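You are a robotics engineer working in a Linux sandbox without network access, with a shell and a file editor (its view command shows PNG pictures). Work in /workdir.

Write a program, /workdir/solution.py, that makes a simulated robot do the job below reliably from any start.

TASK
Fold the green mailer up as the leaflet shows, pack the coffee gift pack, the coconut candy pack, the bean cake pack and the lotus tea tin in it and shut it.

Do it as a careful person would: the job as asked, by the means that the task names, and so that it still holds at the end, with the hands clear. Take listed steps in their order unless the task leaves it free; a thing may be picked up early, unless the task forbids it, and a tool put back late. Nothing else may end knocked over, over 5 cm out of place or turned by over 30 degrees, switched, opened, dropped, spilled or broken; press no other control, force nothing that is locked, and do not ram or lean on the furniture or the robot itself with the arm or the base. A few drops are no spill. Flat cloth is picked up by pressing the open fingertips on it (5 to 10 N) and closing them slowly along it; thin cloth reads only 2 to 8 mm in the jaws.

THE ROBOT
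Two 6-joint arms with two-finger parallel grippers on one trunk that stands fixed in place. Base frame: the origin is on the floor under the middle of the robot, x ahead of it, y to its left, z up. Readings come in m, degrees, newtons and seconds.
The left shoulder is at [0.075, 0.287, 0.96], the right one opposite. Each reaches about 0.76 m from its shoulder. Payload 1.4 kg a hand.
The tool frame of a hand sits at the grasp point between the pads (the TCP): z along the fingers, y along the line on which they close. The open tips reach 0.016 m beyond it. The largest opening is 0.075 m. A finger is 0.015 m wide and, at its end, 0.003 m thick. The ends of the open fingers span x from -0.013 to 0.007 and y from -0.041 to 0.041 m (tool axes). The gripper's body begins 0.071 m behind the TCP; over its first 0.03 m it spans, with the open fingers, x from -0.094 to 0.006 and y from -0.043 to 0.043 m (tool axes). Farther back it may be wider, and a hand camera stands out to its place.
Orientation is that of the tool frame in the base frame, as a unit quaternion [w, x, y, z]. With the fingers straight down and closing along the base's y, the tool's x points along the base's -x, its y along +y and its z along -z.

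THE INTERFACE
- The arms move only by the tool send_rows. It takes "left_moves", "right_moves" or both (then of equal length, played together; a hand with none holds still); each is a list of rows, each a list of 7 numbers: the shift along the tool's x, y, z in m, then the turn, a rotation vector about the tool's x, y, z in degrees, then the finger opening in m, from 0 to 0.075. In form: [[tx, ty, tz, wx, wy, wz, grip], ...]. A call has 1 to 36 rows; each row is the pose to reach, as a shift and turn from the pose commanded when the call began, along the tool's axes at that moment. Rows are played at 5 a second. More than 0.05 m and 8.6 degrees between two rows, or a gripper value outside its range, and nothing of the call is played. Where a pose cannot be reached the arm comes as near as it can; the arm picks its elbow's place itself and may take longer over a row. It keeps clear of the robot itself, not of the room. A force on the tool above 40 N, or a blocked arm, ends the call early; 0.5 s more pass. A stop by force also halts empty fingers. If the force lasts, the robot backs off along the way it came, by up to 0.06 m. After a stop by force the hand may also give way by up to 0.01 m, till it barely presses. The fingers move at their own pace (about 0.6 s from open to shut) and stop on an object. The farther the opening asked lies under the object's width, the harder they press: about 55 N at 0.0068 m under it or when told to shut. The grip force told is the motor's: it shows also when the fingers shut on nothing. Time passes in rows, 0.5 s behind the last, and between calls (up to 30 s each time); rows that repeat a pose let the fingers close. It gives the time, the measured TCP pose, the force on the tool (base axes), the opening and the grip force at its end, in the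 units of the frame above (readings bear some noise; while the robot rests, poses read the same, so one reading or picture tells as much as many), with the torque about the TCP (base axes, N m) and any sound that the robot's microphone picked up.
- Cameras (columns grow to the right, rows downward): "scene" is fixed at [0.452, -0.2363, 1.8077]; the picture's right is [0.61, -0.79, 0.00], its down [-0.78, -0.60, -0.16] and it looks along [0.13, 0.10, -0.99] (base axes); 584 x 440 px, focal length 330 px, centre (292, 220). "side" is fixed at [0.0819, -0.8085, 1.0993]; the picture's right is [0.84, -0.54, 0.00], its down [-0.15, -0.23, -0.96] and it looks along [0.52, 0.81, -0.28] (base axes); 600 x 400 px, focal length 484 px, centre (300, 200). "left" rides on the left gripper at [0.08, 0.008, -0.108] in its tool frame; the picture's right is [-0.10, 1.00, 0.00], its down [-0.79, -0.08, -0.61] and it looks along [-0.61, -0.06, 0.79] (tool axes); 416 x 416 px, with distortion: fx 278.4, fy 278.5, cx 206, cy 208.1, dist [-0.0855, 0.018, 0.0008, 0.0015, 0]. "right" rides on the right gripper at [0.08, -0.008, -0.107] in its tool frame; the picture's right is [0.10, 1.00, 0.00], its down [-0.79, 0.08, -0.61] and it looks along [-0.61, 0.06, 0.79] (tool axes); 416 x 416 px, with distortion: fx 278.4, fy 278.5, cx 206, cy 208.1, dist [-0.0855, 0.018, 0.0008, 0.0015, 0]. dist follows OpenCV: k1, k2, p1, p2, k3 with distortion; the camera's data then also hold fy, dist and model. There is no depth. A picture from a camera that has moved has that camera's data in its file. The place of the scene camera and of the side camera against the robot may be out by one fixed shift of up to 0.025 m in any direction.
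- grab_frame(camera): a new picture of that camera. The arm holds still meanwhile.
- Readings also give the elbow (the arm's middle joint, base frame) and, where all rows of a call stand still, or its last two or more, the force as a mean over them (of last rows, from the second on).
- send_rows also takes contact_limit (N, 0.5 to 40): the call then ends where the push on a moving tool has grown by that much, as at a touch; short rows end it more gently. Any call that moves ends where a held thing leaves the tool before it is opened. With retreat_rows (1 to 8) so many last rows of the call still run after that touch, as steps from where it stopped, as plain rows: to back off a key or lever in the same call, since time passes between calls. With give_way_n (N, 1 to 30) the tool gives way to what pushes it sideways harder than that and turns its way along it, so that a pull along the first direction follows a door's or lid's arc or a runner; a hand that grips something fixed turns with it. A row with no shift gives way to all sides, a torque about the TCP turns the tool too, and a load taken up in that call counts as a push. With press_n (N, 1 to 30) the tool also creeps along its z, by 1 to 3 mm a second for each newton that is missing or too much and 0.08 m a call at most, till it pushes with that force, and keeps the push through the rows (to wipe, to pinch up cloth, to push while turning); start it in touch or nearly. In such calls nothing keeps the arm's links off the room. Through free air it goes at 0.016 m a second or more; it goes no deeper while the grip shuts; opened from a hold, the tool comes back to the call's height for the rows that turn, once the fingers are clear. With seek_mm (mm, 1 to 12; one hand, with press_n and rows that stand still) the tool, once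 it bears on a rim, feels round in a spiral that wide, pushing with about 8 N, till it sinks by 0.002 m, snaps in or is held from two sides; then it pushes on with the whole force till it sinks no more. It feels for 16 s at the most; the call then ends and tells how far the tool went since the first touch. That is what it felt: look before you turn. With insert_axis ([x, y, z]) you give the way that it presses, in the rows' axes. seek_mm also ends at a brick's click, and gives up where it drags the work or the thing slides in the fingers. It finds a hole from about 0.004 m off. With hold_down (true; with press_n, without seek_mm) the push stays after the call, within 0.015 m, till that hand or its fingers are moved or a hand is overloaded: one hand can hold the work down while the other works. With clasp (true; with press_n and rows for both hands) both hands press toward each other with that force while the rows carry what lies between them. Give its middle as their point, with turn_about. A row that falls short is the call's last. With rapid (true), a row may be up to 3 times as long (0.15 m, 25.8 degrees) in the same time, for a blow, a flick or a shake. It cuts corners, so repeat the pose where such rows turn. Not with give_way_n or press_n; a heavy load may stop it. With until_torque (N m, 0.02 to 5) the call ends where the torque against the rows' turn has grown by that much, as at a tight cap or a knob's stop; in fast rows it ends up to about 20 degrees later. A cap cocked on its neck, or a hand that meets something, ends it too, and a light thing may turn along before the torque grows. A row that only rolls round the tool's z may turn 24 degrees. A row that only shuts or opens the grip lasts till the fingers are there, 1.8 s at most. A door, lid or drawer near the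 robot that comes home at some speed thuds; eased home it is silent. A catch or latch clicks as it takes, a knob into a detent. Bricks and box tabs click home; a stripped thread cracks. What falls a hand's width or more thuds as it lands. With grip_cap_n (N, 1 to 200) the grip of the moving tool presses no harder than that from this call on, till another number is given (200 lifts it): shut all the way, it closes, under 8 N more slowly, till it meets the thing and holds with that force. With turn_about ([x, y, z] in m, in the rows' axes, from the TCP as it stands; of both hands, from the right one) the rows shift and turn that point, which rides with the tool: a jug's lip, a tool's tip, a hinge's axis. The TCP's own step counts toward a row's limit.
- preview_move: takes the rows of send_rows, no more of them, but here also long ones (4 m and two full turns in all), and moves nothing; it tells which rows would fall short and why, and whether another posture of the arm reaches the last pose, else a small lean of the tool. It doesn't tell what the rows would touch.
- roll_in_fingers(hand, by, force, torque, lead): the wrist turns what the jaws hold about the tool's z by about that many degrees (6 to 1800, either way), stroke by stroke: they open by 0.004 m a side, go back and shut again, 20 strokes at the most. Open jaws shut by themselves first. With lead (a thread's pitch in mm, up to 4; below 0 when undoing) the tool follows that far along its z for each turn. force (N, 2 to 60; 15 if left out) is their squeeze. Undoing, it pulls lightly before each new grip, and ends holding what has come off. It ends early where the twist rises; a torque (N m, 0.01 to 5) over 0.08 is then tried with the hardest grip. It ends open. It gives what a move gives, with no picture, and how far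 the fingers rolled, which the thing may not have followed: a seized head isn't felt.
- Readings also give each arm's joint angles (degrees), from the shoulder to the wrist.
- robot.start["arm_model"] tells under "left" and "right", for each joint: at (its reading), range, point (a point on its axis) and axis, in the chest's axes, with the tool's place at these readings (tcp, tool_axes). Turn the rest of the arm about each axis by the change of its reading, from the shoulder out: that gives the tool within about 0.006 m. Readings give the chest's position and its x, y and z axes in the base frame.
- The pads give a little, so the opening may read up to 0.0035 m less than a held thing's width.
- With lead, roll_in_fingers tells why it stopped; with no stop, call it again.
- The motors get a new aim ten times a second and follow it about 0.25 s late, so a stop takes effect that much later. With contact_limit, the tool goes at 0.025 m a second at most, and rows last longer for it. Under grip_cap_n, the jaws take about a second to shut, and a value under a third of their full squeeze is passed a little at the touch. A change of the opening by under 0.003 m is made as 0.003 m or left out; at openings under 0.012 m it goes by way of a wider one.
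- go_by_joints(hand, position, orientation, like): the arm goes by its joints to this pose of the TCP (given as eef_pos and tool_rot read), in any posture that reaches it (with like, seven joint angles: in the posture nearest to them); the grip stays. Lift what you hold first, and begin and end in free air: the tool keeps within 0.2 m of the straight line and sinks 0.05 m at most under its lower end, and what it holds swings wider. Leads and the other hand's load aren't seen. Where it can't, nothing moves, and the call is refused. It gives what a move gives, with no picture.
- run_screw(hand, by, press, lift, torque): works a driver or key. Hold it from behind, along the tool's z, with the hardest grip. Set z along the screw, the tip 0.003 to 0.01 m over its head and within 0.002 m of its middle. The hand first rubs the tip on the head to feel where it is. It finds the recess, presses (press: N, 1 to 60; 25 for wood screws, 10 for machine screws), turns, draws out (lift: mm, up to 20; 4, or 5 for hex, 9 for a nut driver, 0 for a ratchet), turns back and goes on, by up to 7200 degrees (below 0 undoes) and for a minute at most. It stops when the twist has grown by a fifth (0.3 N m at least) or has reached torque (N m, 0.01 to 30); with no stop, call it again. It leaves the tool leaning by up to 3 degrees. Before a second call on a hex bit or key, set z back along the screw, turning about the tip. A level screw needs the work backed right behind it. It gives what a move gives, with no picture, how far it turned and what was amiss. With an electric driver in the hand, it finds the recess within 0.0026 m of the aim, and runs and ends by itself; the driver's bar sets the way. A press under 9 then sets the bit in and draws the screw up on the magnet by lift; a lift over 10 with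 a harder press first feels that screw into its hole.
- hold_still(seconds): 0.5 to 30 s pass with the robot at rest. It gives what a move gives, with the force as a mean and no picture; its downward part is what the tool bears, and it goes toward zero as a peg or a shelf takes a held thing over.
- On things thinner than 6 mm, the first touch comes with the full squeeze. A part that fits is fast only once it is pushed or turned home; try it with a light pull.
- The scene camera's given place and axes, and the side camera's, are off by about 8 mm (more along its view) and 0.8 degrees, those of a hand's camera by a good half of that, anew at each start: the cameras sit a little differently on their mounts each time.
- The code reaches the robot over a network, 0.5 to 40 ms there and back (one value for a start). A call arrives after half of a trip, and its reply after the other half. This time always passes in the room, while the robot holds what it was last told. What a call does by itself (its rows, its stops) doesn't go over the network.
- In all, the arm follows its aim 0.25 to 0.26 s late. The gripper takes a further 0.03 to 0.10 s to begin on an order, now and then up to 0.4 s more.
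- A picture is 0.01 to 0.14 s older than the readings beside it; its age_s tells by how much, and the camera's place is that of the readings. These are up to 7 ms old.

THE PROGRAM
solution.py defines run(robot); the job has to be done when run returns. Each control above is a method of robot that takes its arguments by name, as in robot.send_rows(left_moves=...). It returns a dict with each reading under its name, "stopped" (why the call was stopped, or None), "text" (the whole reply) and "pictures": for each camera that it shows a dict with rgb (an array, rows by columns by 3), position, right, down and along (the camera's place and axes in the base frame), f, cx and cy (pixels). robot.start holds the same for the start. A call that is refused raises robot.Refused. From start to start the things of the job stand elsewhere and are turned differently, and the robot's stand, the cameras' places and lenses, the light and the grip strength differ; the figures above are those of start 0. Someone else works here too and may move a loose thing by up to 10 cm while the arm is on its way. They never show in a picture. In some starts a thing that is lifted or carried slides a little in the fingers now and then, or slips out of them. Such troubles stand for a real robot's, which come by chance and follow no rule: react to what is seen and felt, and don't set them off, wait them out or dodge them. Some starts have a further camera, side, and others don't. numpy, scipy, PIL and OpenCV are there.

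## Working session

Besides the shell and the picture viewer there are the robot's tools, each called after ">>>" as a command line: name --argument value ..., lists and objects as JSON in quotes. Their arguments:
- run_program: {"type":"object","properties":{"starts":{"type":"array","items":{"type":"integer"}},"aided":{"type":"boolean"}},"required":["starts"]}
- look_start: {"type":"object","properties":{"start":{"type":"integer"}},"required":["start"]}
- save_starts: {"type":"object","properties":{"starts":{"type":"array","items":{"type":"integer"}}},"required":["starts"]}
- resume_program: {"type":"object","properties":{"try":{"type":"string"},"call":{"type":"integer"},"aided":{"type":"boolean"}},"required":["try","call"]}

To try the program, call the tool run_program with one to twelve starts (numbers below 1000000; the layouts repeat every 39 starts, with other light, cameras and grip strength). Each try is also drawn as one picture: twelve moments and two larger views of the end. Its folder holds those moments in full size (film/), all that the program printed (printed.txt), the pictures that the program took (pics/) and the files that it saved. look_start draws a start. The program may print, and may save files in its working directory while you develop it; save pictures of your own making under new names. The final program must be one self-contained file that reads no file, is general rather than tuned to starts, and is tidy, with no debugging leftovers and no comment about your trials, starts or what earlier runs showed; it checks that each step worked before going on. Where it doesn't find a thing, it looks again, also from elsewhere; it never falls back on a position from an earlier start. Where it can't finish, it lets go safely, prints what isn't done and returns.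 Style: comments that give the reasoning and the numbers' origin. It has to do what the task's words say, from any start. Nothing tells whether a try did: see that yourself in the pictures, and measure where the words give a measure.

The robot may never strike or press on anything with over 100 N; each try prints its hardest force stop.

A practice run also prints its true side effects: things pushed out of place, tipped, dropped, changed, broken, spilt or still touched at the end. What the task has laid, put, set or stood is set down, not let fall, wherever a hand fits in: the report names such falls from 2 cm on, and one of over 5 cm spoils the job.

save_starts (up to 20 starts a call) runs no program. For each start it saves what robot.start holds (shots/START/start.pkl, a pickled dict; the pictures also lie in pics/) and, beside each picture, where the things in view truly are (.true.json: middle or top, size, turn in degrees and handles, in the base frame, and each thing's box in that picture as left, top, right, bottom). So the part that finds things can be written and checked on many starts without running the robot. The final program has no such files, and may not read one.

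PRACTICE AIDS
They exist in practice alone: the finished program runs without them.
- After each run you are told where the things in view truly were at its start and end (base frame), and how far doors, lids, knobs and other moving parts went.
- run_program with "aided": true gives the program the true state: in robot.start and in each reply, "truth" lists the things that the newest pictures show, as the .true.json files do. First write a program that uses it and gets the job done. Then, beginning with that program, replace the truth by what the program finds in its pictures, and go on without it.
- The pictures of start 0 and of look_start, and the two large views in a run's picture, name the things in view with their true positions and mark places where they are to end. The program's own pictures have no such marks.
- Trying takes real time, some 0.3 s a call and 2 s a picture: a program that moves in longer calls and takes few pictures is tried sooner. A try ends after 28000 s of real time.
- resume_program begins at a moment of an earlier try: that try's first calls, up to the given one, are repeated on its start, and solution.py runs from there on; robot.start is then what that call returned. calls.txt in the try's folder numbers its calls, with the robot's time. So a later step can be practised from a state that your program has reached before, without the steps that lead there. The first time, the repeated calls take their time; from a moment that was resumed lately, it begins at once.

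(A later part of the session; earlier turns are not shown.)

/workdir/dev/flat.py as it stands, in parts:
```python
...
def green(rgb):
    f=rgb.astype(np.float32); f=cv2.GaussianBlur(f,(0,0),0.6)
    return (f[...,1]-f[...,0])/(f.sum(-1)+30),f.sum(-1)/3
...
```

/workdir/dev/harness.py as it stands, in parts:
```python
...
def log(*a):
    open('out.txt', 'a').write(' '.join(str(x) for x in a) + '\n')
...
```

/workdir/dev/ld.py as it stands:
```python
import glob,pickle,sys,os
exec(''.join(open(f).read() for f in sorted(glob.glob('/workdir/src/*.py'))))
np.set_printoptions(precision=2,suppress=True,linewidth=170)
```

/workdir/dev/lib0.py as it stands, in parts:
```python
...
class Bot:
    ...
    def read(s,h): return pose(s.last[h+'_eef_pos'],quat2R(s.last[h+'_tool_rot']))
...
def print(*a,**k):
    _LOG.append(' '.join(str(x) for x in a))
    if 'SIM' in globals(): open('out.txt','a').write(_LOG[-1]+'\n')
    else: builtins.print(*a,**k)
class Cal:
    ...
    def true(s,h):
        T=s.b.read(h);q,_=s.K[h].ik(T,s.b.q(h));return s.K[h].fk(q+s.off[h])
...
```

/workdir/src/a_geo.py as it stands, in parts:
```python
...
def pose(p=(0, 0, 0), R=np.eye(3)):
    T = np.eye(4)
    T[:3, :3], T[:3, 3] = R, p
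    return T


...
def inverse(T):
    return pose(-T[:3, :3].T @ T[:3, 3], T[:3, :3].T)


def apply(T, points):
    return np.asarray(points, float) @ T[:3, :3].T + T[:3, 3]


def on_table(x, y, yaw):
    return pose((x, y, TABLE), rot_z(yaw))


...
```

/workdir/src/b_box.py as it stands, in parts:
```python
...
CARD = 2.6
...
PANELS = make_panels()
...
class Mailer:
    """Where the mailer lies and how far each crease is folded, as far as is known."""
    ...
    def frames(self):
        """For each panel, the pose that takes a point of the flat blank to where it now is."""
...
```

>>> run_program --starts '[1,4,7,12,17,23,30,35]' --aided true

```text
start 1: the program ran to its end; ended at 122 s after 64 calls; force stops 0; side effects: none; picture: runs/022_start1/film.png
truly, at the start (base frame, m): green mailer middle [0.431, -0.09, 0.721], turned -93.0 degrees; coffee gift pack middle [0.371, 0.289, 0.731], turned -93.0 degrees; green mailer inside top [0.435, -0.09, 0.723], turned -93.0 degrees; coconut candy pack middle [0.366, -0.375, 0.729], turned -93.0 degrees; bean cake pack middle [0.48, 0.282, 0.729], turned -80.0 degrees; lotus tea tin middle [0.476, -0.377, 0.73], turned 9.0 degrees; green mailer left front ear middle [0.352, 0.038, 0.721], turned to -0.0 degrees (shut 90.0, open 0.0); green mailer left inner wall middle [0.44, 0.106, 0.721], turned to 0.0 degrees (shut 90.0, open 0.0); green mailer left wall top middle [0.438, 0.075, 0.721], turned to 0.0 degrees (shut 90.0, open 0.0); green mailer left outer wall middle [0.437, 0.042, 0.721], turned to -0.0 degrees (shut 90.0, open 0.0); green mailer right front ear middle [0.341, -0.211, 0.721], turned to -0.0 degrees (shut 90.0, open 0.0); green mailer front wall middle [0.345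, -0.086, 0.721], turned to 0.0 degrees (shut 90.0, open 0.0); green mailer right outer wall middle [0.424, -0.223, 0.721], turned to -0.0 degrees (shut 90.0, open 0.0); green mailer left back ear middle [0.52, 0.031, 0.721], turned to 0.0 degrees (shut 90.0, open 0.0); green mailer right wall top middle [0.423, -0.255, 0.721], turned to 0.0 degrees (shut 90.0, open 0.0); green mailer right inner wall middle [0.422, -0.287, 0.721], turned to 0.0 degrees (shut 90.0, open 0.0)
truly, at the end (base frame, m): green mailer middle [0.431, -0.09, 0.721], turned -93.0 degrees; coffee gift pack middle [0.371, 0.289, 0.731], turned -93.0 degrees; green mailer inside top [0.435, -0.09, 0.723], turned -93.0 degrees; coconut candy pack middle [0.366, -0.375, 0.729], turned -93.0 degrees; bean cake pack middle [0.48, 0.282, 0.729], turned -80.0 degrees; lotus tea tin middle [0.476, -0.377, 0.73], turned 9.0 degrees; table chilli sauce bottle flip cap middle [0.32, -0.75, 0.907], turned to -0.0 degrees (shut 0.0, open 150.0); table chilli sauce bottle middle [0.32, -0.75, 0.821], turned -160.0 degrees; green mailer right inner wall middle [0.422, -0.287, 0.721], turned to 0.0 degrees (shut 90.0, open 0.0); green mailer right front ear middle [0.341, -0.211, 0.721], turned to -0.0 degrees (shut 90.0, open 0.0); green mailer right wall top middle [0.423, -0.255, 0.721], turned to 0.0 degrees (shut 90.0, open 0.0); longan basket middle [0.06, -0.83, 0.771], turned 0.0 degrees; green mailer right outer wall middle [0.424, -0.223, 0.721], turned to -0.0 degrees (shut 90.0, open 0.0)
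truly, parts that move: green mailer left front ear turns from 90 (shut) to 0 (open) degrees: -0 at the start, -0 to -0 on the way, -0 at the end; green mailer left inner wall turns from 90 (shut) to 0 (open) degrees: 0 at the start, 0 to 0 on the way, 0 at the end; green mailer left wall top turns from 90 (shut) to 0 (open) degrees: 0 at the start, 0 to 0 on the way, 0 at the end; green mailer left outer wall turns from 90 (shut) to 0 (open) degrees: -0 at the start, -0 to -0 on the way, -0 at the end; green mailer right front ear turns from 90 (shut) to 0 (open) degrees: -0 at the start, -0 to -0 on the way, -0 at the end; green mailer front wall turns from 90 (shut) to 0 (open) degrees: 0 at the start, 0 to 0 on the way, 0 at the end; green mailer right outer wall turns from 90 (shut) to 0 (open) degrees: -0 at the start, -0 to -0 on the way, -0 at the end; green mailer left back ear turns from 90 (shut) to 0 (open) degrees: 0 at the start, 0 to 0 on the way, 0 at the end

start 4: the program ran to its end; ended at 99 s after 64 calls; force stops 0; side effects: none; picture: runs/022_start4/film.png
truly, at the start (base frame, m): green mailer middle [0.405, 0.083, 0.721], turned -101.0 degrees; coffee gift pack middle [0.311, 0.37, 0.731], turned -67.0 degrees; green mailer inside top [0.409, 0.082, 0.723], turned -101.0 degrees; coconut candy pack middle [0.337, -0.3, 0.729], turned -104.0 degrees; bean cake pack middle [0.467, 0.365, 0.729], turned -89.0 degrees; lotus tea tin middle [0.439, -0.321, 0.73], turned 7.0 degrees; green mailer left front ear middle [0.346, 0.221, 0.721], turned to -0.0 degrees (shut 90.0, open 0.0); green mailer left outer wall middle [0.43, 0.213, 0.721], turned to -0.0 degrees (shut 90.0, open 0.0); green mailer left wall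 top middle [0.436, 0.245, 0.721], turned to 0.0 degrees (shut 90.0, open 0.0); green mailer right inner wall middle [0.369, -0.111, 0.721], turned to 0.0 degrees (shut 90.0, open 0.0); green mailer left inner wall middle [0.442, 0.276, 0.721], turned to 0.0 degrees (shut 90.0, open 0.0); green mailer right wall top middle [0.375, -0.079, 0.721], turned to 0.0 degrees (shut 90.0, open 0.0); green mailer right front ear middle [0.299, -0.024, 0.721], turned to -0.0 degrees (shut 90.0, open 0.0); green mailer right outer wall middle [0.381, -0.048, 0.721], turned to -0.0 degrees (shut 90.0, open 0.0); green mailer front wall middle [0.322, 0.098, 0.721], turned to 0.0 degrees (shut 90.0, open 0.0); green mailer left back ear middle [0.511, 0.189, 0.721], turned to 0.0 degrees (shut 90.0, open 0.0)
truly, at the end (base frame, m): green mailer middle [0.405, 0.083, 0.721], turned -101.0 degrees; coffee gift pack middle [0.311, 0.37, 0.731], turned -67.0 degrees; green mailer inside top [0.409, 0.082, 0.723], turned -101.0 degrees; coconut candy pack middle [0.337, -0.3, 0.729], turned -104.0 degrees; bean cake pack middle [0.467, 0.365, 0.729], turned -89.0 degrees; lotus tea tin middle [0.439, -0.321, 0.73], turned 7.0 degrees; table chilli sauce bottle middle [0.27, -0.7, 0.821], turned -160.0 degrees; green mailer left front ear middle [0.346, 0.221, 0.721], turned to -0.0 degrees (shut 90.0, open 0.0); green mailer left inner wall middle [0.442, 0.276, 0.721], turned to 0.0 degrees (shut 90.0, open 0.0); longan basket middle [0.01, -0.78, 0.771], turned 0.0 degrees; green mailer left wall top middle [0.436, 0.245, 0.721], turned to 0.0 degrees (shut 90.0, open 0.0); green mailer left outer wall middle [0.43, 0.213, 0.721], turned to -0.0 degrees (shut 90.0, open 0.0);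 tea tray middle [0.47, -0.81, 0.752], turned 0.0 degrees
truly, parts that move: green mailer left front ear turns from 90 (shut) to 0 (open) degrees: -0 at the start, -0 to -0 on the way, -0 at the end; green mailer left outer wall turns from 90 (shut) to 0 (open) degrees: -0 at the start, -0 to -0 on the way, -0 at the end; green mailer left wall top turns from 90 (shut) to 0 (open) degrees: 0 at the start, 0 to 0 on the way, 0 at the end; green mailer right inner wall turns from 90 (shut) to 0 (open) degrees: 0 at the start, 0 to 0 on the way, 0 at the end; green mailer left inner wall turns from 90 (shut) to 0 (open) degrees: 0 at the start, 0 to 0 on the way, 0 at the end; green mailer right wall top turns from 90 (shut) to 0 (open) degrees: 0 at the start, 0 to 0 on the way, 0 at the end; green mailer right front ear turns from 90 (shut) to 0 (open) degrees: -0 at the start, -0 to -0 on the way, -0 at the end; green mailer right outer wall turns from 90 (shut) to 0 (open) degrees: -0 at the start, -0 to -0 on the way, -0 at the end

start 7: the program ran to its end; ended at 115 s after 64 calls; force stops 0; side effects: none; picture: runs/022_start7/film.png
truly, at the start (base frame, m): green mailer middle [0.45, -0.168, 0.721], turned -56.0 degrees; coffee gift pack middle [0.393, 0.234, 0.731], turned -69.0 degrees; green mailer inside top [0.453, -0.166, 0.723], turned -56.0 degrees; coconut candy pack middle [0.365, -0.387, 0.729], turned -77.0 degrees; bean cake pack middle [0.503, 0.254, 0.729], turned -108.0 degrees; lotus tea tin middle [0.489, -0.414, 0.73], turned -4.0 degrees; green mailer front wall middle [0.379, -0.216, 0.721], turned to 0.0 degrees (shut 90.0, open 0.0); green mailer left inner wall middle [0.338, -0.006, 0.721], turned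 to 0.0 degrees (shut 90.0, open 0.0); green mailer right front ear middle [0.451, -0.318, 0.721], turned to -0.0 degrees (shut 90.0, open 0.0); green mailer left wall top middle [0.356, -0.032, 0.721], turned to 0.0 degrees (shut 90.0, open 0.0); green mailer left outer wall middle [0.374, -0.059, 0.721], turned to -0.0 degrees (shut 90.0, open 0.0); green mailer left front ear middle [0.309, -0.113, 0.721], turned to -0.0 degrees (shut 90.0, open 0.0); green mailer right outer wall middle [0.525, -0.277, 0.721], turned to -0.0 degrees (shut 90.0, open 0.0); green mailer left back ear middle [0.448, -0.017, 0.721], turned to 0.0 degrees (shut 90.0, open 0.0); green mailer right wall top middle [0.543, -0.304, 0.721], turned to 0.0 degrees (shut 90.0, open 0.0); green mailer right inner wall middle [0.561, -0.33, 0.721], turned to 0.0 degrees (shut 90.0, open 0.0)
truly, at the end (base frame, m): green mailer middle [0.45, -0.168, 0.721], turned -56.0 degrees; coffee gift pack middle [0.393, 0.234, 0.731], turned -69.0 degrees; green mailer inside top [0.453, -0.166, 0.723], turned -56.0 degrees; coconut candy pack middle [0.365, -0.387, 0.729], turned -77.0 degrees; bean cake pack middle [0.503, 0.254, 0.729], turned -108.0 degrees; lotus tea tin middle [0.489, -0.414, 0.73], turned -4.0 degrees; table chilli sauce bottle flip cap middle [0.32, -0.8, 0.907], turned to -0.0 degrees (shut 0.0, open 150.0); table chilli sauce bottle middle [0.32, -0.8, 0.821], turned -160.0 degrees; green mailer right front ear middle [0.451, -0.318, 0.721], turned to -0.0 degrees (shut 90.0, open 0.0); green mailer front wall middle [0.379, -0.216, 0.721], turned to 0.0 degrees (shut 90.0, open 0.0); longan basket middle [0.06, -0.88, 0.771], turned 0.0 degrees
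truly, parts that move: green mailer front wall turns from 90 (shut) to 0 (open) degrees: 0 at the start, 0 to 0 on the way, 0 at the end; green mailer left inner wall turns from 90 (shut) to 0 (open) degrees: 0 at the start, 0 to 0 on the way, 0 at the end; green mailer right front ear turns from 90 (shut) to 0 (open) degrees: -0 at the start, -0 to -0 on the way, -0 at the end; green mailer left wall top turns from 90 (shut) to 0 (open) degrees: 0 at the start, 0 to 0 on the way, 0 at the end; green mailer left outer wall turns from 90 (shut) to 0 (open) degrees: -0 at the start, -0 to -0 on the way, -0 at the end; green mailer left front ear turns from 90 (shut) to 0 (open) degrees: -0 at the start, -0 to -0 on the way, -0 at the end; green mailer right outer wall turns from 90 (shut) to 0 (open) degrees: -0 at the start, -0 to -0 on the way, -0 at the end; green mailer left back ear turns from 90 (shut) to 0 (open) degrees: 0 at the start, 0 to 0 on the way, 0 at the end

start 12: the program ran to its end; ended at 122 s after 64 calls; force stops 0; side effects: none; picture: runs/022_start12/film.png
truly, at the start (base frame, m): green mailer middle [0.43, 0.1, 0.721], turned -78.0 degrees; coffee gift pack middle [0.446, 0.392, 0.731], turned -90.0 degrees; green mailer inside top [0.433, 0.101, 0.723], turned -78.0 degrees; coconut candy pack middle [0.454, -0.227, 0.729], turned -120.0 degrees; bean cake pack middle [0.555, 0.367, 0.729], turned -82.0 degrees; lotus tea tin middle [0.534, -0.264, 0.73], turned -8.0 degrees; green mailer left front ear middle [0.321, 0.204, 0.721], turned to -0.0 degrees (shut 90.0, open 0.0); green mailer left outer wall middle [0.401, 0.229, 0.721], turned to -0.0 degrees (shut 90.0, open 0.0); green mailer right front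 ear middle [0.374, -0.04, 0.721], turned to -0.0 degrees (shut 90.0, open 0.0); green mailer left wall top middle [0.394, 0.261, 0.721], turned to 0.0 degrees (shut 90.0, open 0.0); green mailer left inner wall middle [0.387, 0.292, 0.721], turned to 0.0 degrees (shut 90.0, open 0.0); green mailer front wall middle [0.346, 0.082, 0.721], turned to 0.0 degrees (shut 90.0, open 0.0); green mailer right wall top middle [0.465, -0.061, 0.721], turned to 0.0 degrees (shut 90.0, open 0.0); green mailer right inner wall middle [0.472, -0.092, 0.721], turned to 0.0 degrees (shut 90.0, open 0.0); green mailer left back ear middle [0.485, 0.24, 0.721], turned to 0.0 degrees (shut 90.0, open 0.0); green mailer right outer wall middle [0.458, -0.029, 0.721], turned to -0.0 degrees (shut 90.0, open 0.0)
truly, at the end (base frame, m): green mailer middle [0.43, 0.1, 0.721], turned -78.0 degrees; coffee gift pack middle [0.446, 0.392, 0.731], turned -90.0 degrees; green mailer inside top [0.433, 0.101, 0.723], turned -78.0 degrees; coconut candy pack middle [0.454, -0.227, 0.729], turned -120.0 degrees; bean cake pack middle [0.555, 0.367, 0.729], turned -82.0 degrees; lotus tea tin middle [0.534, -0.264, 0.73], turned -8.0 degrees; table chilli sauce bottle flip cap middle [0.37, -0.65, 0.907], turned to -0.0 degrees (shut 0.0, open 150.0); table chilli sauce bottle middle [0.37, -0.65, 0.821], turned -160.0 degrees; longan basket middle [0.11, -0.73, 0.771], turned 0.0 degrees; green mailer left inner wall middle [0.387, 0.292, 0.721], turned to 0.0 degrees (shut 90.0, open 0.0); green mailer left wall top middle [0.394, 0.261, 0.721], turned to 0.0 degrees (shut 90.0, open 0.0); green mailer left front ear middle [0.321, 0.204, 0.721], turned to -0.0 degrees (shut 90.0, open 0.0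); green mailer left outer wall middle [0.401, 0.229, 0.721], turned to -0.0 degrees (shut 90.0, open 0.0)
truly, parts that move: green mailer left front ear turns from 90 (shut) to 0 (open) degrees: -0 at the start, -0 to -0 on the way, -0 at the end; green mailer left outer wall turns from 90 (shut) to 0 (open) degrees: -0 at the start, -0 to -0 on the way, -0 at the end; green mailer right front ear turns from 90 (shut) to 0 (open) degrees: -0 at the start, -0 to -0 on the way, -0 at the end; green mailer left wall top turns from 90 (shut) to 0 (open) degrees: 0 at the start, 0 to 0 on the way, 0 at the end; green mailer left inner wall turns from 90 (shut) to 0 (open) degrees: 0 at the start, 0 to 0 on the way, 0 at the end; green mailer front wall turns from 90 (shut) to 0 (open) degrees: 0 at the start, 0 to 0 on the way, 0 at the end; green mailer right wall top turns from 90 (shut) to 0 (open) degrees: 0 at the start, 0 to 0 on the way, 0 at the end; green mailer right inner wall turns from 90 (shut) to 0 (open) degrees: 0 at the start, 0 to 0 on the way, 0 at the end

start 17: the program ran to its end; ended at 108 s after 64 calls; force stops 0; side effects: none; picture: runs/022_start17/film.png
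truly, at the start (base frame, m): green mailer middle [0.363, -0.196, 0.721], turned -57.0 degrees; coffee gift pack middle [0.345, 0.175, 0.731], turned -81.0 degrees; green mailer inside top [0.366, -0.194, 0.723], turned -57.0 degrees; coconut candy pack middle [0.327, -0.423, 0.729], turned -106.0 degrees; bean cake pack middle [0.475, 0.179, 0.729], turned -120.0 degrees; lotus tea tin middle [0.443, -0.467, 0.73], turned 9.0 degrees; green mailer left inner wall middle [0.255, -0.032, 0.721], turned to 0.0 degrees (shut 90.0, open 0.0); green mailer left wall top middle [0.272, -0.058, 0.721], turned to 0.0 degrees (shut 90.0, open 0.0); green mailer left outer wall middle [0.29, -0.086, 0.721], turned to -0.0 degrees (shut 90.0, open 0.0); green mailer left back ear middle [0.365, -0.046, 0.721], turned to 0.0 degrees (shut 90.0, open 0.0); green mailer right front ear middle [0.361, -0.347, 0.721], turned to -0.0 degrees (shut 90.0, open 0.0); green mailer front wall middle [0.292, -0.243, 0.721], turned to 0.0 degrees (shut 90.0, open 0.0); green mailer left front ear middle [0.224, -0.138, 0.721], turned to -0.0 degrees (shut 90.0, open 0.0); green mailer right outer wall middle [0.436, -0.307, 0.721], turned to -0.0 degrees (shut 90.0, open 0.0); green mailer left lid wing middle [0.443, -0.008, 0.721], turned to 0.0 degrees (shut 90.0, open 0.0); green mailer right wall top middle [0.453, -0.334, 0.721], turned to 0.0 degrees (shut 90.0, open 0.0)
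truly, at the end (base frame, m): green mailer middle [0.363, -0.196, 0.721], turned -57.0 degrees; coffee gift pack middle [0.345, 0.175, 0.731], turned -81.0 degrees; green mailer inside top [0.366, -0.194, 0.723], turned -57.0 degrees; coconut candy pack middle [0.327, -0.423, 0.729], turned -106.0 degrees; bean cake pack middle [0.475, 0.179, 0.729], turned -120.0 degrees; lotus tea tin middle [0.443, -0.467, 0.73], turned 9.0 degrees; green mailer right front ear middle [0.361, -0.347, 0.721], turned to -0.0 degrees (shut 90.0, open 0.0); table chilli sauce bottle flip cap middle [0.27, -0.85, 0.907], turned to -0.0 degrees (shut 0.0, open 150.0); green mailer front wall middle [0.292, -0.243, 0.721], turned to 0.0 degrees (shut 90.0, open 0.0); table chilli sauce bottle middle [0.27, -0.85, 0.821], turned -160.0 degrees; green mailer right inner wall middle [0.471, -0.361, 0.721], turned to 0.0 degrees (shut 90.0, open 0.0); green mailer right wall top middle [0.453, -0.334, 0.721], turned to 0.0 degrees (shut 90.0, open 0.0); green mailer right outer wall middle [0.436, -0.307, 0.721], turned to -0.0 degrees (shut 90.0, open 0.0)
truly, parts that move: green mailer left inner wall turns from 90 (shut) to 0 (open) degrees: 0 at the start, 0 to 0 on the way, 0 at the end; green mailer left wall top turns from 90 (shut) to 0 (open) degrees: 0 at the start, 0 to 0 on the way, 0 at the end; green mailer left outer wall turns from 90 (shut) to 0 (open) degrees: -0 at the start, -0 to -0 on the way, -0 at the end; green mailer left back ear turns from 90 (shut) to 0 (open) degrees: 0 at the start, 0 to 0 on the way, 0 at the end; green mailer right front ear turns from 90 (shut) to 0 (open) degrees: -0 at the start, -0 to -0 on the way, -0 at the end; green mailer front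 wall turns from 90 (shut) to 0 (open) degrees: 0 at the start, 0 to 0 on the way, 0 at the end; green mailer left front ear turns from 90 (shut) to 0 (open) degrees: -0 at the start, -0 to -0 on the way, -0 at the end; green mailer right outer wall turns from 90 (shut) to 0 (open) degrees: -0 at the start, -0 to -0 on the way, -0 at the end

start 23: the program ran to its end; ended at 101 s after 64 calls; force stops 0; side effects: none; picture: runs/022_start23/film.png
truly, at the start (base frame, m): green mailer middle [0.294, 0.03, 0.721], turned -93.0 degrees; coffee gift pack middle [0.266, 0.356, 0.731], turned -69.0 degrees; green mailer inside top [0.298, 0.03, 0.723], turned -93.0 degrees; coconut candy pack middle [0.271, -0.273, 0.729], turned -91.0 degrees; bean cake pack middle [0.399, 0.312, 0.729], turned -90.0 degrees; lotus tea tin middle [0.406, -0.286, 0.73], turned -14.0 degrees; green mailer left back ear middle [0.386, 0.15, 0.721], turned to 0.0 degrees (shut 90.0, open 0.0); green mailer left outer wall middle [0.302, 0.162, 0.721], turned to -0.0 degrees (shut 90.0, open 0.0); green mailer left wall top middle [0.304, 0.195, 0.721], turned to 0.0 degrees (shut 90.0, open 0.0); green mailer left inner wall middle [0.306, 0.227, 0.721], turned to 0.0 degrees (shut 90.0, open 0.0); green mailer left lid wing middle [0.471, 0.133, 0.721], turned to 0.0 degrees (shut 90.0, open 0.0); green mailer right wall top middle [0.285, -0.134, 0.721], turned to 0.0 degrees (shut 90.0, open 0.0); green mailer right outer wall middle [0.287, -0.102, 0.721], turned to -0.0 degrees (shut 90.0, open 0.0); green mailer right inner wall middle [0.283, -0.166, 0.721], turned to 0.0 degrees (shut 90.0, open 0.0); green mailer right back ear middle [0.371,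 -0.099, 0.721], turned to 0.0 degrees (shut 90.0, open 0.0); green mailer left front ear middle [0.218, 0.16, 0.721], turned to -0.0 degrees (shut 90.0, open 0.0)
truly, at the end (base frame, m): green mailer middle [0.294, 0.03, 0.721], turned -93.0 degrees; coffee gift pack middle [0.266, 0.356, 0.731], turned -69.0 degrees; green mailer inside top [0.298, 0.03, 0.723], turned -93.0 degrees; coconut candy pack middle [0.271, -0.273, 0.729], turned -91.0 degrees; bean cake pack middle [0.399, 0.312, 0.729], turned -90.0 degrees; lotus tea tin middle [0.406, -0.286, 0.73], turned -14.0 degrees; table chilli sauce bottle middle [0.22, -0.7, 0.821], turned -160.0 degrees; green mailer left inner wall middle [0.306, 0.227, 0.721], turned to 0.0 degrees (shut 90.0, open 0.0); green mailer left wall top middle [0.304, 0.195, 0.721], turned to 0.0 degrees (shut 90.0, open 0.0); tea tray middle [0.42, -0.81, 0.752], turned 0.0 degrees; green mailer right inner wall middle [0.283, -0.166, 0.721], turned to 0.0 degrees (shut 90.0, open 0.0); green mailer left front ear middle [0.218, 0.16, 0.721], turned to -0.0 degrees (shut 90.0, open 0.0); green mailer left outer wall middle [0.302, 0.162, 0.721], turned to -0.0 degrees (shut 90.0, open 0.0)
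truly, parts that move: green mailer left back ear turns from 90 (shut) to 0 (open) degrees: 0 at the start, 0 to 0 on the way, 0 at the end; green mailer left outer wall turns from 90 (shut) to 0 (open) degrees: -0 at the start, -0 to -0 on the way, -0 at the end; green mailer left wall top turns from 90 (shut) to 0 (open) degrees: 0 at the start, 0 to 0 on the way, 0 at the end; green mailer left inner wall turns from 90 (shut) to 0 (open) degrees: 0 at the start, 0 to 0 on the way, 0 at the end; green mailer left lid wing turns from 90 (shut) to 0 (open) degrees: 0 at the start, 0 to 0 on the way, 0 at the end; green mailer right wall top turns from 90 (shut) to 0 (open) degrees: 0 at the start, 0 to 0 on the way, 0 at the end; green mailer right outer wall turns from 90 (shut) to 0 (open) degrees: -0 at the start, -0 to -0 on the way, -0 at the end; green mailer right inner wall turns from 90 (shut) to 0 (open) degrees: 0 at the start, 0 to 0 on the way, 0 at the end

start 30: the program ran to its end; ended at 109 s after 64 calls; force stops 0; side effects: none; picture: runs/022_start30/film.png
truly, at the start (base frame, m): green mailer middle [0.322, 0.068, 0.721], turned -74.0 degrees; coffee gift pack middle [0.28, 0.34, 0.731], turned -86.0 degrees; green mailer inside top [0.326, 0.069, 0.723], turned -74.0 degrees; coconut candy pack middle [0.301, -0.31, 0.729], turned -105.0 degrees; bean cake pack middle [0.401, 0.324, 0.729], turned -66.0 degrees; lotus tea tin middle [0.387, -0.326, 0.73], turned -6.0 degrees; green mailer right outer wall middle [0.358, -0.059, 0.721], turned to -0.0 degrees (shut 90.0, open 0.0); green mailer right wall top middle [0.367, -0.09, 0.721], turned to 0.0 degrees (shut 90.0, open 0.0); green mailer right front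 ear middle [0.275, -0.075, 0.721], turned to -0.0 degrees (shut 90.0, open 0.0); green mailer right inner wall middle [0.376, -0.121, 0.721], turned to 0.0 degrees (shut 90.0, open 0.0); green mailer right back ear middle [0.437, -0.029, 0.721], turned to 0.0 degrees (shut 90.0, open 0.0); green mailer front wall middle [0.24, 0.045, 0.721], turned to 0.0 degrees (shut 90.0, open 0.0); green mailer back wall middle [0.404, 0.092, 0.721], turned to -0.0 degrees (shut 90.0, open 0.0); green mailer right lid wing middle [0.517, 0.006, 0.721], turned to 0.0 degrees (shut 90.0, open 0.0); green mailer left outer wall middle [0.286, 0.196, 0.721], turned to -0.0 degrees (shut 90.0, open 0.0); green mailer left wall top middle [0.277, 0.227, 0.721], turned to 0.0 degrees (shut 90.0, open 0.0)
truly, at the end (base frame, m): green mailer middle [0.322, 0.068, 0.721], turned -74.0 degrees; coffee gift pack middle [0.28, 0.34, 0.731], turned -86.0 degrees; green mailer inside top [0.326, 0.069, 0.723], turned -74.0 degrees; coconut candy pack middle [0.301, -0.31, 0.729], turned -105.0 degrees; bean cake pack middle [0.401, 0.324, 0.729], turned -66.0 degrees; lotus tea tin middle [0.387, -0.326, 0.73], turned -6.0 degrees; table chilli sauce bottle flip cap middle [0.22, -0.7, 0.907], turned to -0.0 degrees (shut 0.0, open 150.0); table chilli sauce bottle middle [0.22, -0.7, 0.821], turned -160.0 degrees; green mailer left inner wall middle [0.268, 0.257, 0.721], turned to 0.0 degrees (shut 90.0, open 0.0); green mailer left wall top middle [0.277, 0.227, 0.721], turned to 0.0 degrees (shut 90.0, open 0.0); green mailer left outer wall middle [0.286, 0.196, 0.721], turned to -0.0 degrees (shut 90.0, open 0.0); green mailer left back ear middle [0.369, 0.211, 0.721], turned to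 0.0 degrees (shut 90.0, open 0.0); tea tray middle [0.42, -0.81, 0.752], turned 0.0 degrees; green mailer left front ear middle [0.207, 0.165, 0.721], turned to -0.0 degrees (shut 90.0, open 0.0); green mailer left lid wing middle [0.455, 0.224, 0.721], turned to 0.0 degrees (shut 90.0, open 0.0)
truly, parts that move: green mailer right outer wall turns from 90 (shut) to 0 (open) degrees: -0 at the start, -0 to -0 on the way, -0 at the end; green mailer right wall top turns from 90 (shut) to 0 (open) degrees: 0 at the start, 0 to 0 on the way, 0 at the end; green mailer right front ear turns from 90 (shut) to 0 (open) degrees: -0 at the start, -0 to -0 on the way, -0 at the end; green mailer right inner wall turns from 90 (shut) to 0 (open) degrees: 0 at the start, 0 to 0 on the way, 0 at the end; green mailer right back ear turns from 90 (shut) to 0 (open) degrees: 0 at the start, 0 to 0 on the way, 0 at the end; green mailer front wall turns from 90 (shut) to 0 (open) degrees: 0 at the start, 0 to 0 on the way, 0 at the end; green mailer back wall turns from 90 (shut) to 0 (open) degrees: -0 at the start, -0 to -0 on the way, -0 at the end; green mailer right lid wing turns from 90 (shut) to 0 (open) degrees: 0 at the start, 0 to 0 on the way, 0 at the end

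start 35: the program ran to its end; ended at 98 s after 64 calls; force stops 0; side effects: none; picture: runs/022_start35/film.png
truly, at the start (base frame, m): green mailer middle [0.366, 0.021, 0.721], turned -103.0 degrees; coffee gift pack middle [0.331, 0.301, 0.731], turned -93.0 degrees; green mailer inside top [0.37, 0.02, 0.723], turned -103.0 degrees; coconut candy pack middle [0.343, -0.335, 0.729], turned -86.0 degrees; bean cake pack middle [0.447, 0.288, 0.729], turned -93.0 degrees; lotus tea tin middle [0.463, -0.368, 0.73], turned -4.0 degrees; green mailer left front ear middle [0.311, 0.161, 0.721], turned to -0.0 degrees (shut 90.0, open 0.0); green mailer left wall top middle [0.402, 0.181, 0.721], turned to 0.0 degrees (shut 90.0, open 0.0); green mailer left outer wall middle [0.395, 0.15, 0.721], turned to -0.0 degrees (shut 90.0, open 0.0); green mailer left inner wall middle [0.409, 0.212, 0.721], turned to 0.0 degrees (shut 90.0, open 0.0); green mailer left back ear middle [0.475, 0.124, 0.721], turned to 0.0 degrees (shut 90.0, open 0.0); green mailer right wall top middle [0.33, -0.14, 0.721], turned to 0.0 degrees (shut 90.0, open 0.0); green mailer right outer wall middle [0.337, -0.109, 0.721], turned to -0.0 degrees (shut 90.0, open 0.0); green mailer right inner wall middle [0.323, -0.171, 0.721], turned to 0.0 degrees (shut 90.0, open 0.0); green mailer front wall middle [0.283, 0.039, 0.721], turned to 0.0 degrees (shut 90.0, open 0.0); green mailer right front ear middle [0.256, -0.083, 0.721], turned to -0.0 degrees (shut 90.0, open 0.0)
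truly, at the end (base frame, m): green mailer middle [0.366, 0.021, 0.721], turned -103.0 degrees; coffee gift pack middle [0.331, 0.301, 0.731], turned -93.0 degrees; green mailer inside top [0.37, 0.02, 0.723], turned -103.0 degrees; coconut candy pack middle [0.343, -0.335, 0.729], turned -86.0 degrees; bean cake pack middle [0.447, 0.288, 0.729], turned -93.0 degrees; lotus tea tin middle [0.463, -0.368, 0.73], turned -4.0 degrees; table chilli sauce bottle middle [0.27, -0.75, 0.821], turned -160.0 degrees; green mailer right inner wall middle [0.323, -0.171, 0.721], turned to 0.0 degrees (shut 90.0, open 0.0); green mailer left inner wall middle [0.409, 0.212, 0.721], turned to 0.0 degrees (shut 90.0, open 0.0); longan basket middle [0.01, -0.83, 0.771], turned 0.0 degrees
truly, parts that move: green mailer left front ear turns from 90 (shut) to 0 (open) degrees: -0 at the start, -0 to -0 on the way, -0 at the end; green mailer left wall top turns from 90 (shut) to 0 (open) degrees: 0 at the start, 0 to 0 on the way, 0 at the end; green mailer left outer wall turns from 90 (shut) to 0 (open) degrees: -0 at the start, -0 to -0 on the way, -0 at the end; green mailer left inner wall turns from 90 (shut) to 0 (open) degrees: 0 at the start, 0 to 0 on the way, 0 at the end; green mailer left back ear turns from 90 (shut) to 0 (open) degrees: 0 at the start, 0 to 0 on the way, 0 at the end; green mailer right wall top turns from 90 (shut) to 0 (open) degrees: 0 at the start, 0 to 0 on the way, 0 at the end; green mailer right outer wall turns from 90 (shut) to 0 (open) degrees: -0 at the start, -0 to -0 on the way, -0 at the end; green mailer right inner wall turns from 90 (shut) to 0 (open) degrees: 0 at the start, 0 to 0 on the way, 0 at the end
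```

```bash
cd /workdir; cat runs/022_start*/out.txt; python3 - <<'E'
import glob,pickle,numpy as np,cv2
ims=[]
for d in sorted(glob.glob('runs/022_*')):
    B,rec=pickle.load(open(d+'/cal.pkl','rb'));im=rec[0][1]['rgb'].copy();cv2.putText(im,d[9:],(5,20),0,0.7,(255,255,0),2);ims.append(im)
print({k:v for k,v in rec[0][1].items() if k!='rgb'},{k:v for k,v in rec[1][1].items() if k!='rgb'})
ims.append(ims[0]*0)
cv2.imwrite('v/m.png',np.vstack([np.hstack(ims[i:i+3]) for i in(0,3,6)])[...,::-1])
E
```

```text
end: calls 64 pics 31 clock 121.6 real 112
end: calls 64 pics 31 clock 121.8 real 106
end: calls 64 pics 31 clock 107.7 real 97
end: calls 64 pics 31 clock 101.3 real 94
end: calls 64 pics 31 clock 109.0 real 107
end: calls 64 pics 31 clock 98.4 real 101
end: calls 64 pics 31 clock 98.6 real 92
end: calls 64 pics 31 clock 115.1 real 107
{'position': array([ 0.4726, -0.1887,  1.824 ]), 'right': array([ 0.2194, -0.9756,  0.    ]), 'down': array([-0.9695, -0.218 , -0.1122]), 'along': array([ 0.1094,  0.0246, -0.9937]), 'f': 390.8, 'cx': 292.0, 'cy': 220.0, 'age_s': 0.07} {'position': array([ 0.3559, -0.1727,  1.0288]), 'right': array([-0.6007,  0.6528, -0.4613]), 'down': array([0.4326, 0.7509, 0.4991]), 'along': array([ 0.6722,  0.1002, -0.7335]), 'f': 278.4, 'cx': 206.0, 'cy': 208.1, 'fy': 278.5, 'dist': array([-0.0855,  0.018 ,  0.0008,  0.0015,  0.    ]), 'model': 'radial', 'age_s': 0.029}
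```

View /workdir/v/m.png

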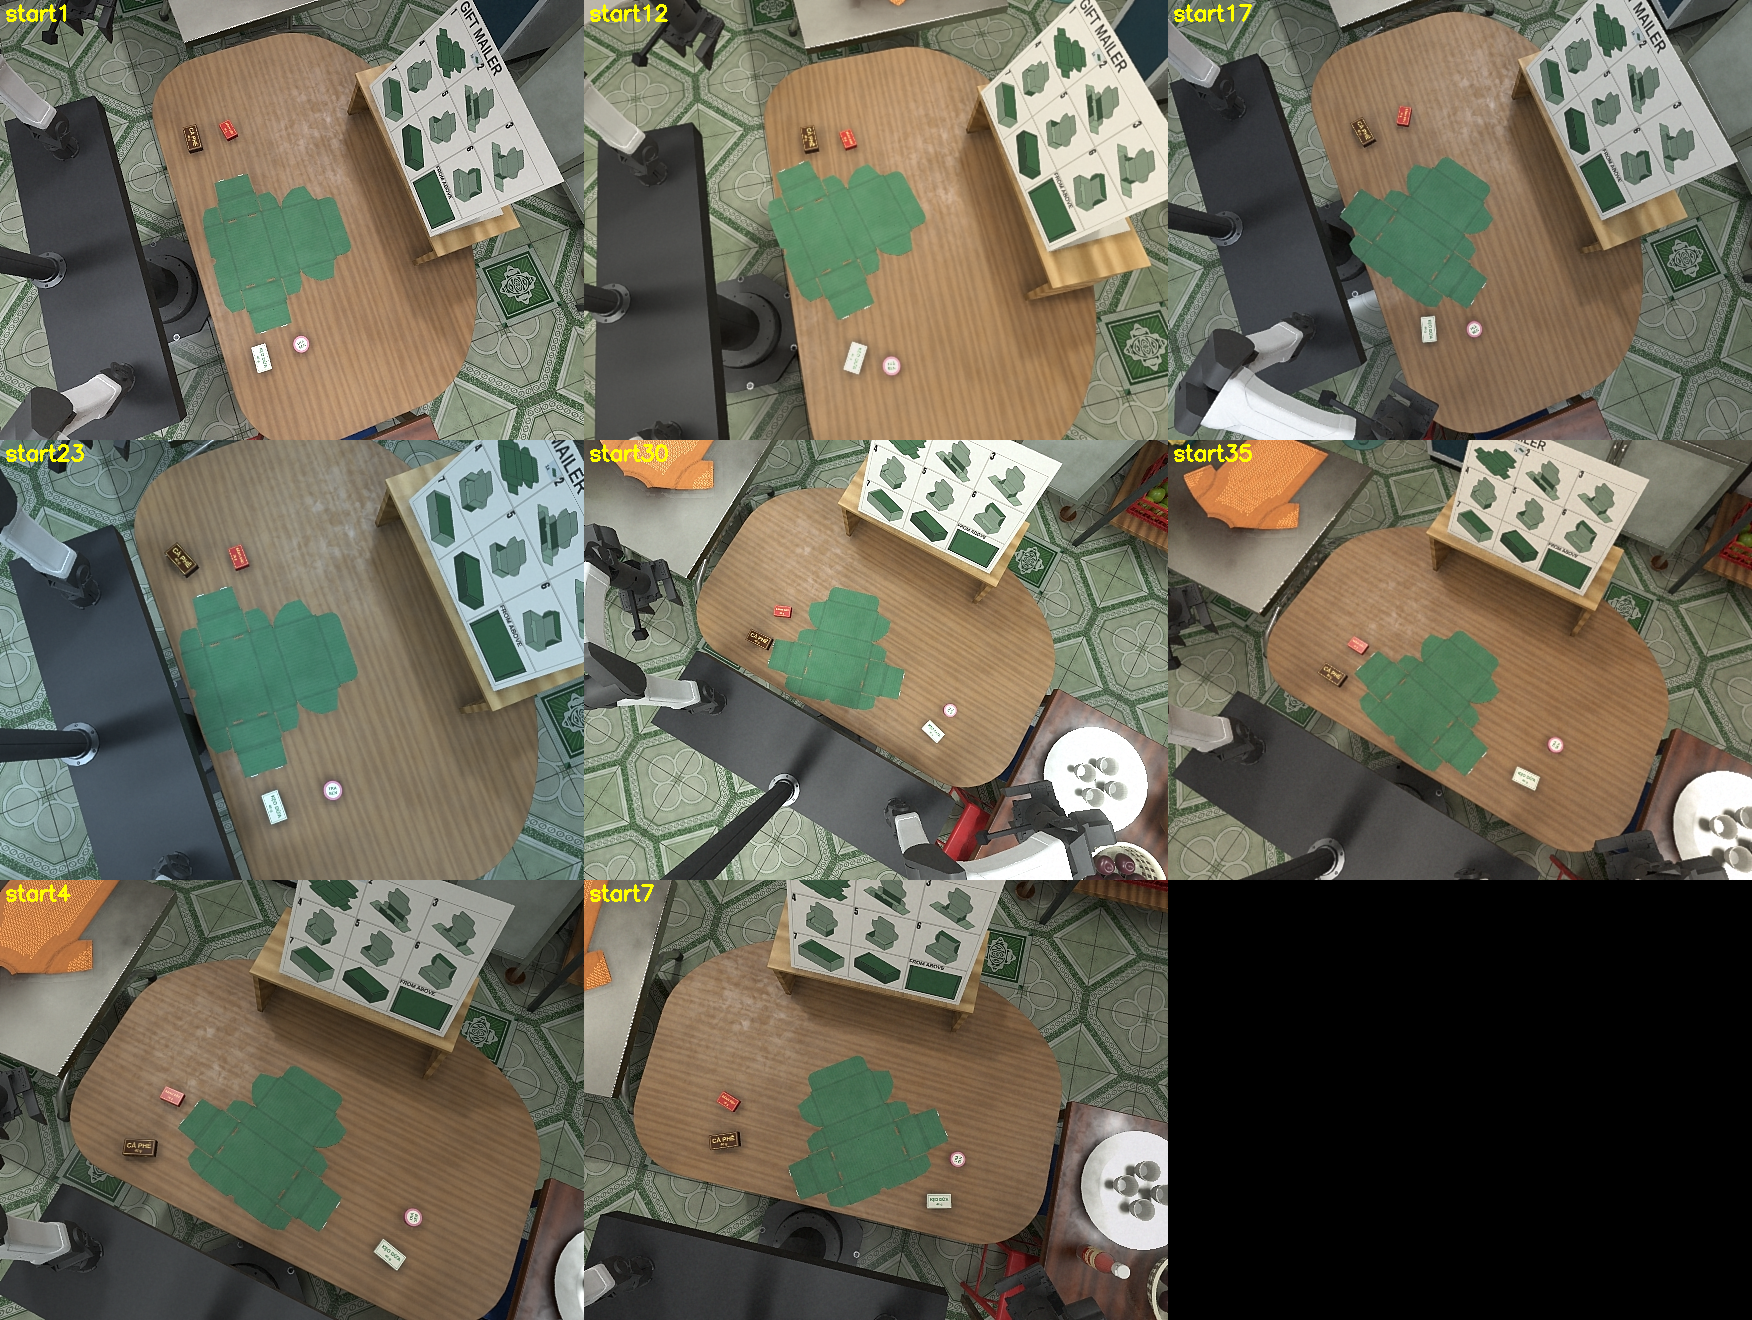

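```bash
cd /workdir; python3 - <<'E'
import glob,pickle,numpy as np,cv2
ims=[]
for d,k in (('1',3),('23',5),('30',20),('7',22),('17',8),('4',27)):
    B,rec=pickle.load(open(f'runs/022_start{d}/cal.pkl','rb'));ims.append(cv2.resize(rec[k][1]['rgb'],None,fx=1.3,fy=1.3,interpolation=cv2.INTER_CUBIC))
cv2.imwrite('v/m.png',np.vstack([np.hstack(ims[i:i+3]) for i in(0,3)])[...,::-1])
E
```

```text
(no output)
```

View /workdir/v/m.png

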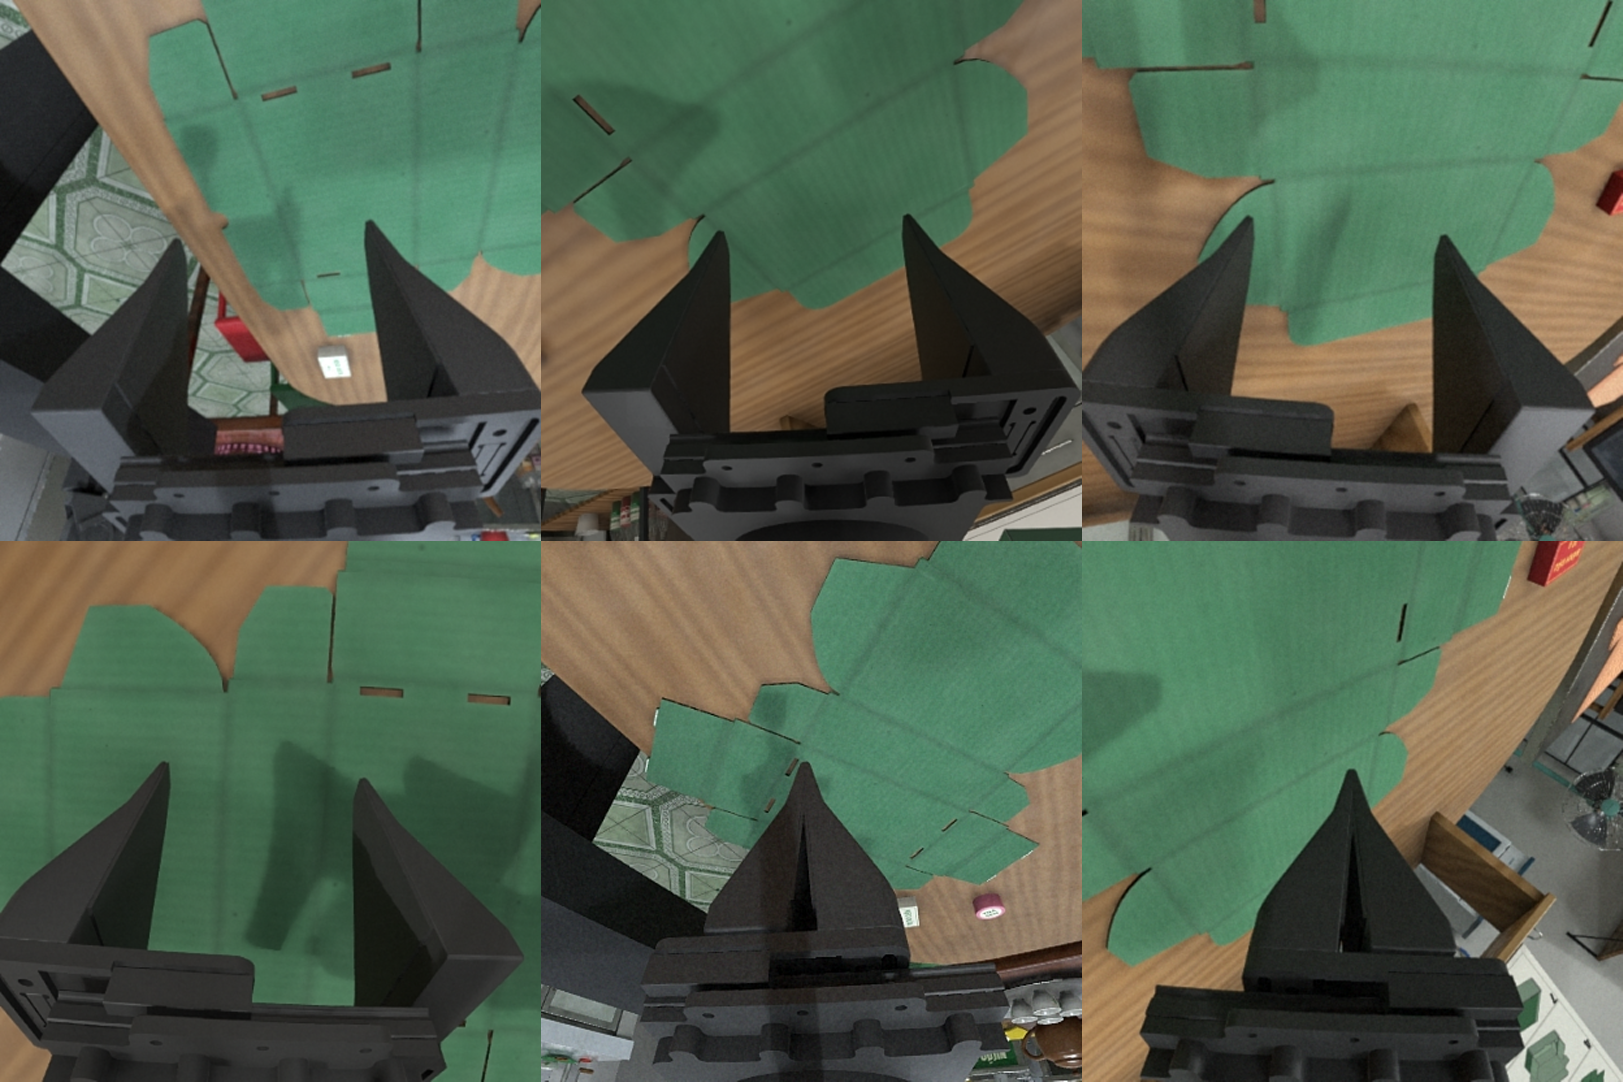

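```bash
cd /workdir; cat > src/d_see.py <<'E'

# ---------------------------------------------------------------- seeing the mailer

def given_camera(data):
    U, _, V = np.linalg.svd(np.column_stack([data['right'], data['down'], data['along']]))
    return pose(np.array(data['position']) * 1000, U @ V)


class Picture:
    def __init__(self, data, camera):
        self.camera = camera
        self.rgb = data['rgb']
        self.focal = np.array([data['f'], data.get('fy', data['f'])])
        self.centre = np.array([data['cx'], data['cy']])
        self.dist = np.array(data.get('dist', np.zeros(5)), float)
        # Ratios of colours do not change in shadow, and a colour cast only shifts their logarithms.
        self.logs = np.log(cv2.GaussianBlur(self.rgb.astype(np.float32), (0, 0), 0.6) + 8)
        self.green = self.logs[..., 1] - self.logs[..., 0]

    def project(self, points, camera=None):
        local = apply(inverse(self.camera if camera is None else camera), points)
        x, y = (local[..., i] / np.maximum(local[..., 2], 5.0) for i in (0, 1))
        k1, k2, p1, p2, k3 = self.dist
        r = np.minimum(x * x + y * y, 2.0)
        gain = 1 + r * (k1 + r * (k2 + r * k3))
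        x, y = np.clip(x, -9, 9), np.clip(y, -9, 9)
        bent = np.stack([x * gain + 2 * p1 * x * y + p2 * (r + 2 * x * x),
                         y * gain + p1 * (r + 2 * y * y) + 2 * p2 * x * y], -1)
        return self.centre + self.focal * bent

    def silhouette(self, mailer, camera=None):
        mask = np.zeros(self.green.shape, np.uint8)
        for name, frame in mailer.frames().items():
            outline = self.project(apply(frame, OUTLINES[name]), camera)
            cv2.fillPoly(mask, [np.round(outline * 8).astype(np.int32)], 1, shift=3)
        return mask


def outline_points(corners, spacing):
    """Points along a closed outline, and the direction of the outline at each."""
    points, ways = [], []
    for a, b in zip(corners, corners[1:] + corners[:1]):
        a, b = np.array([*a, 0.0]), np.array([*b, 0.0])
        count = max(1, round(np.linalg.norm(b - a) / spacing))
        points += [a + (b - a) * i / count for i in range(count)]
        ways += [(b - a) / count] * count
    return np.array(points), np.array(ways)


OUTLINES = {name: outline_points(panel[3], 15)[0] + (0, 0, CARD / 2) for name, panel in PANELS.items()}
E
python3 - <<'E'
exec(open('/workdir/dev/ld.py').read())
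import json
def stats(p,m):
    s=p.silhouette(m);i=cv2.erode(s,np.ones((25,25)))>0;
    o=(cv2.dilate(s,np.ones((61,61)))>0)&~(cv2.dilate(s,np.ones((31,31)))>0)
    g=p.green;y=p.logs[...,1]-p.logs[...,2];L=p.logs[...,1]
    c=i&(g>0.3);t=o&(g<0.1)&(L>4.2)&(y>0.1)
    return [np.median(v[k]) if k.any() else np.nan for k in(c,t) for v in(g,y,np.exp(L))]
for cam in('scene','left','right','side'):
    S=[]
    for i in range(39):
        st=pickle.load(open(f'/workdir/shots/{i}/start.pkl','rb'))
        if cam not in st['pictures']: continue
        t=[t for t in json.load(open(f'/workdir/shots/{i}/pics/000_scene.true.json'))['things'] if t['name']=='green mailer']
        if not t: continue
        t=t[0];d=st['pictures'][cam];S.append(stats(Picture(d,given_camera(d)),Mailer(on_table(t['centre'][0]*1e3,t['centre'][1]*1e3,t['yaw']+90))))
    S=np.array(S);S=np.c_[S,S[:,0]-S[:,3],S[:,1]-S[:,4]];print(cam,len(S));print(np.nanpercentile(S,[0,10,50,90,100],axis=0))
E
```

```text
scene 39
[[  0.34   0.16 106.11  -0.3    0.16  96.08   0.6   -0.03]
 [  0.37   0.24 117.7   -0.25   0.23 107.01   0.62  -0.02]
 [  0.41   0.28 132.14  -0.22   0.28 121.65   0.63  -0.  ]
 [  0.44   0.32 147.51  -0.18   0.32 137.24   0.64   0.01]
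 [  0.55   0.34 172.15  -0.08   0.36 161.42   0.65   0.03]]
left 39
[[  0.35   0.2  107.15  -0.26   0.2  101.67   0.57  -0.06]
 [  0.38   0.23 122.6   -0.25   0.22 112.53   0.6   -0.02]
 [  0.4    0.28 144.53  -0.21   0.29 124.5    0.63  -0.  ]
 [  0.45   0.33 171.86  -0.17   0.33 149.37   0.64   0.01]
 [  0.48   0.34 195.24  -0.14   0.36 183.09   0.65   0.03]]
right 39
[[  0.32   0.2  118.68  -0.32   0.2   98.46   0.6   -0.06]
 [  0.36   0.23 124.09  -0.27   0.26 110.35   0.61  -0.05]
 [  0.41   0.28 145.08  -0.22   0.3  127.97   0.64  -0.03]
 [  0.45   0.32 172.65  -0.19   0.35 155.36   0.65  -0.01]
 [  0.46   0.37 197.12  -0.17   0.39 176.88   0.66  -0.  ]]
side 39
[[  0.36   0.2  117.71  -0.27   0.22 104.05   0.59  -0.05]
 [  0.37   0.23 127.23  -0.26   0.24 115.59   0.61  -0.04]
 [  0.41   0.28 143.27  -0.21   0.29 131.91   0.63  -0.01]
 [  0.44   0.32 166.25  -0.18   0.33 149.86   0.64   0.02]
 [  0.45   0.37 177.47  -0.16   0.4  166.92   0.66   0.03]]
```

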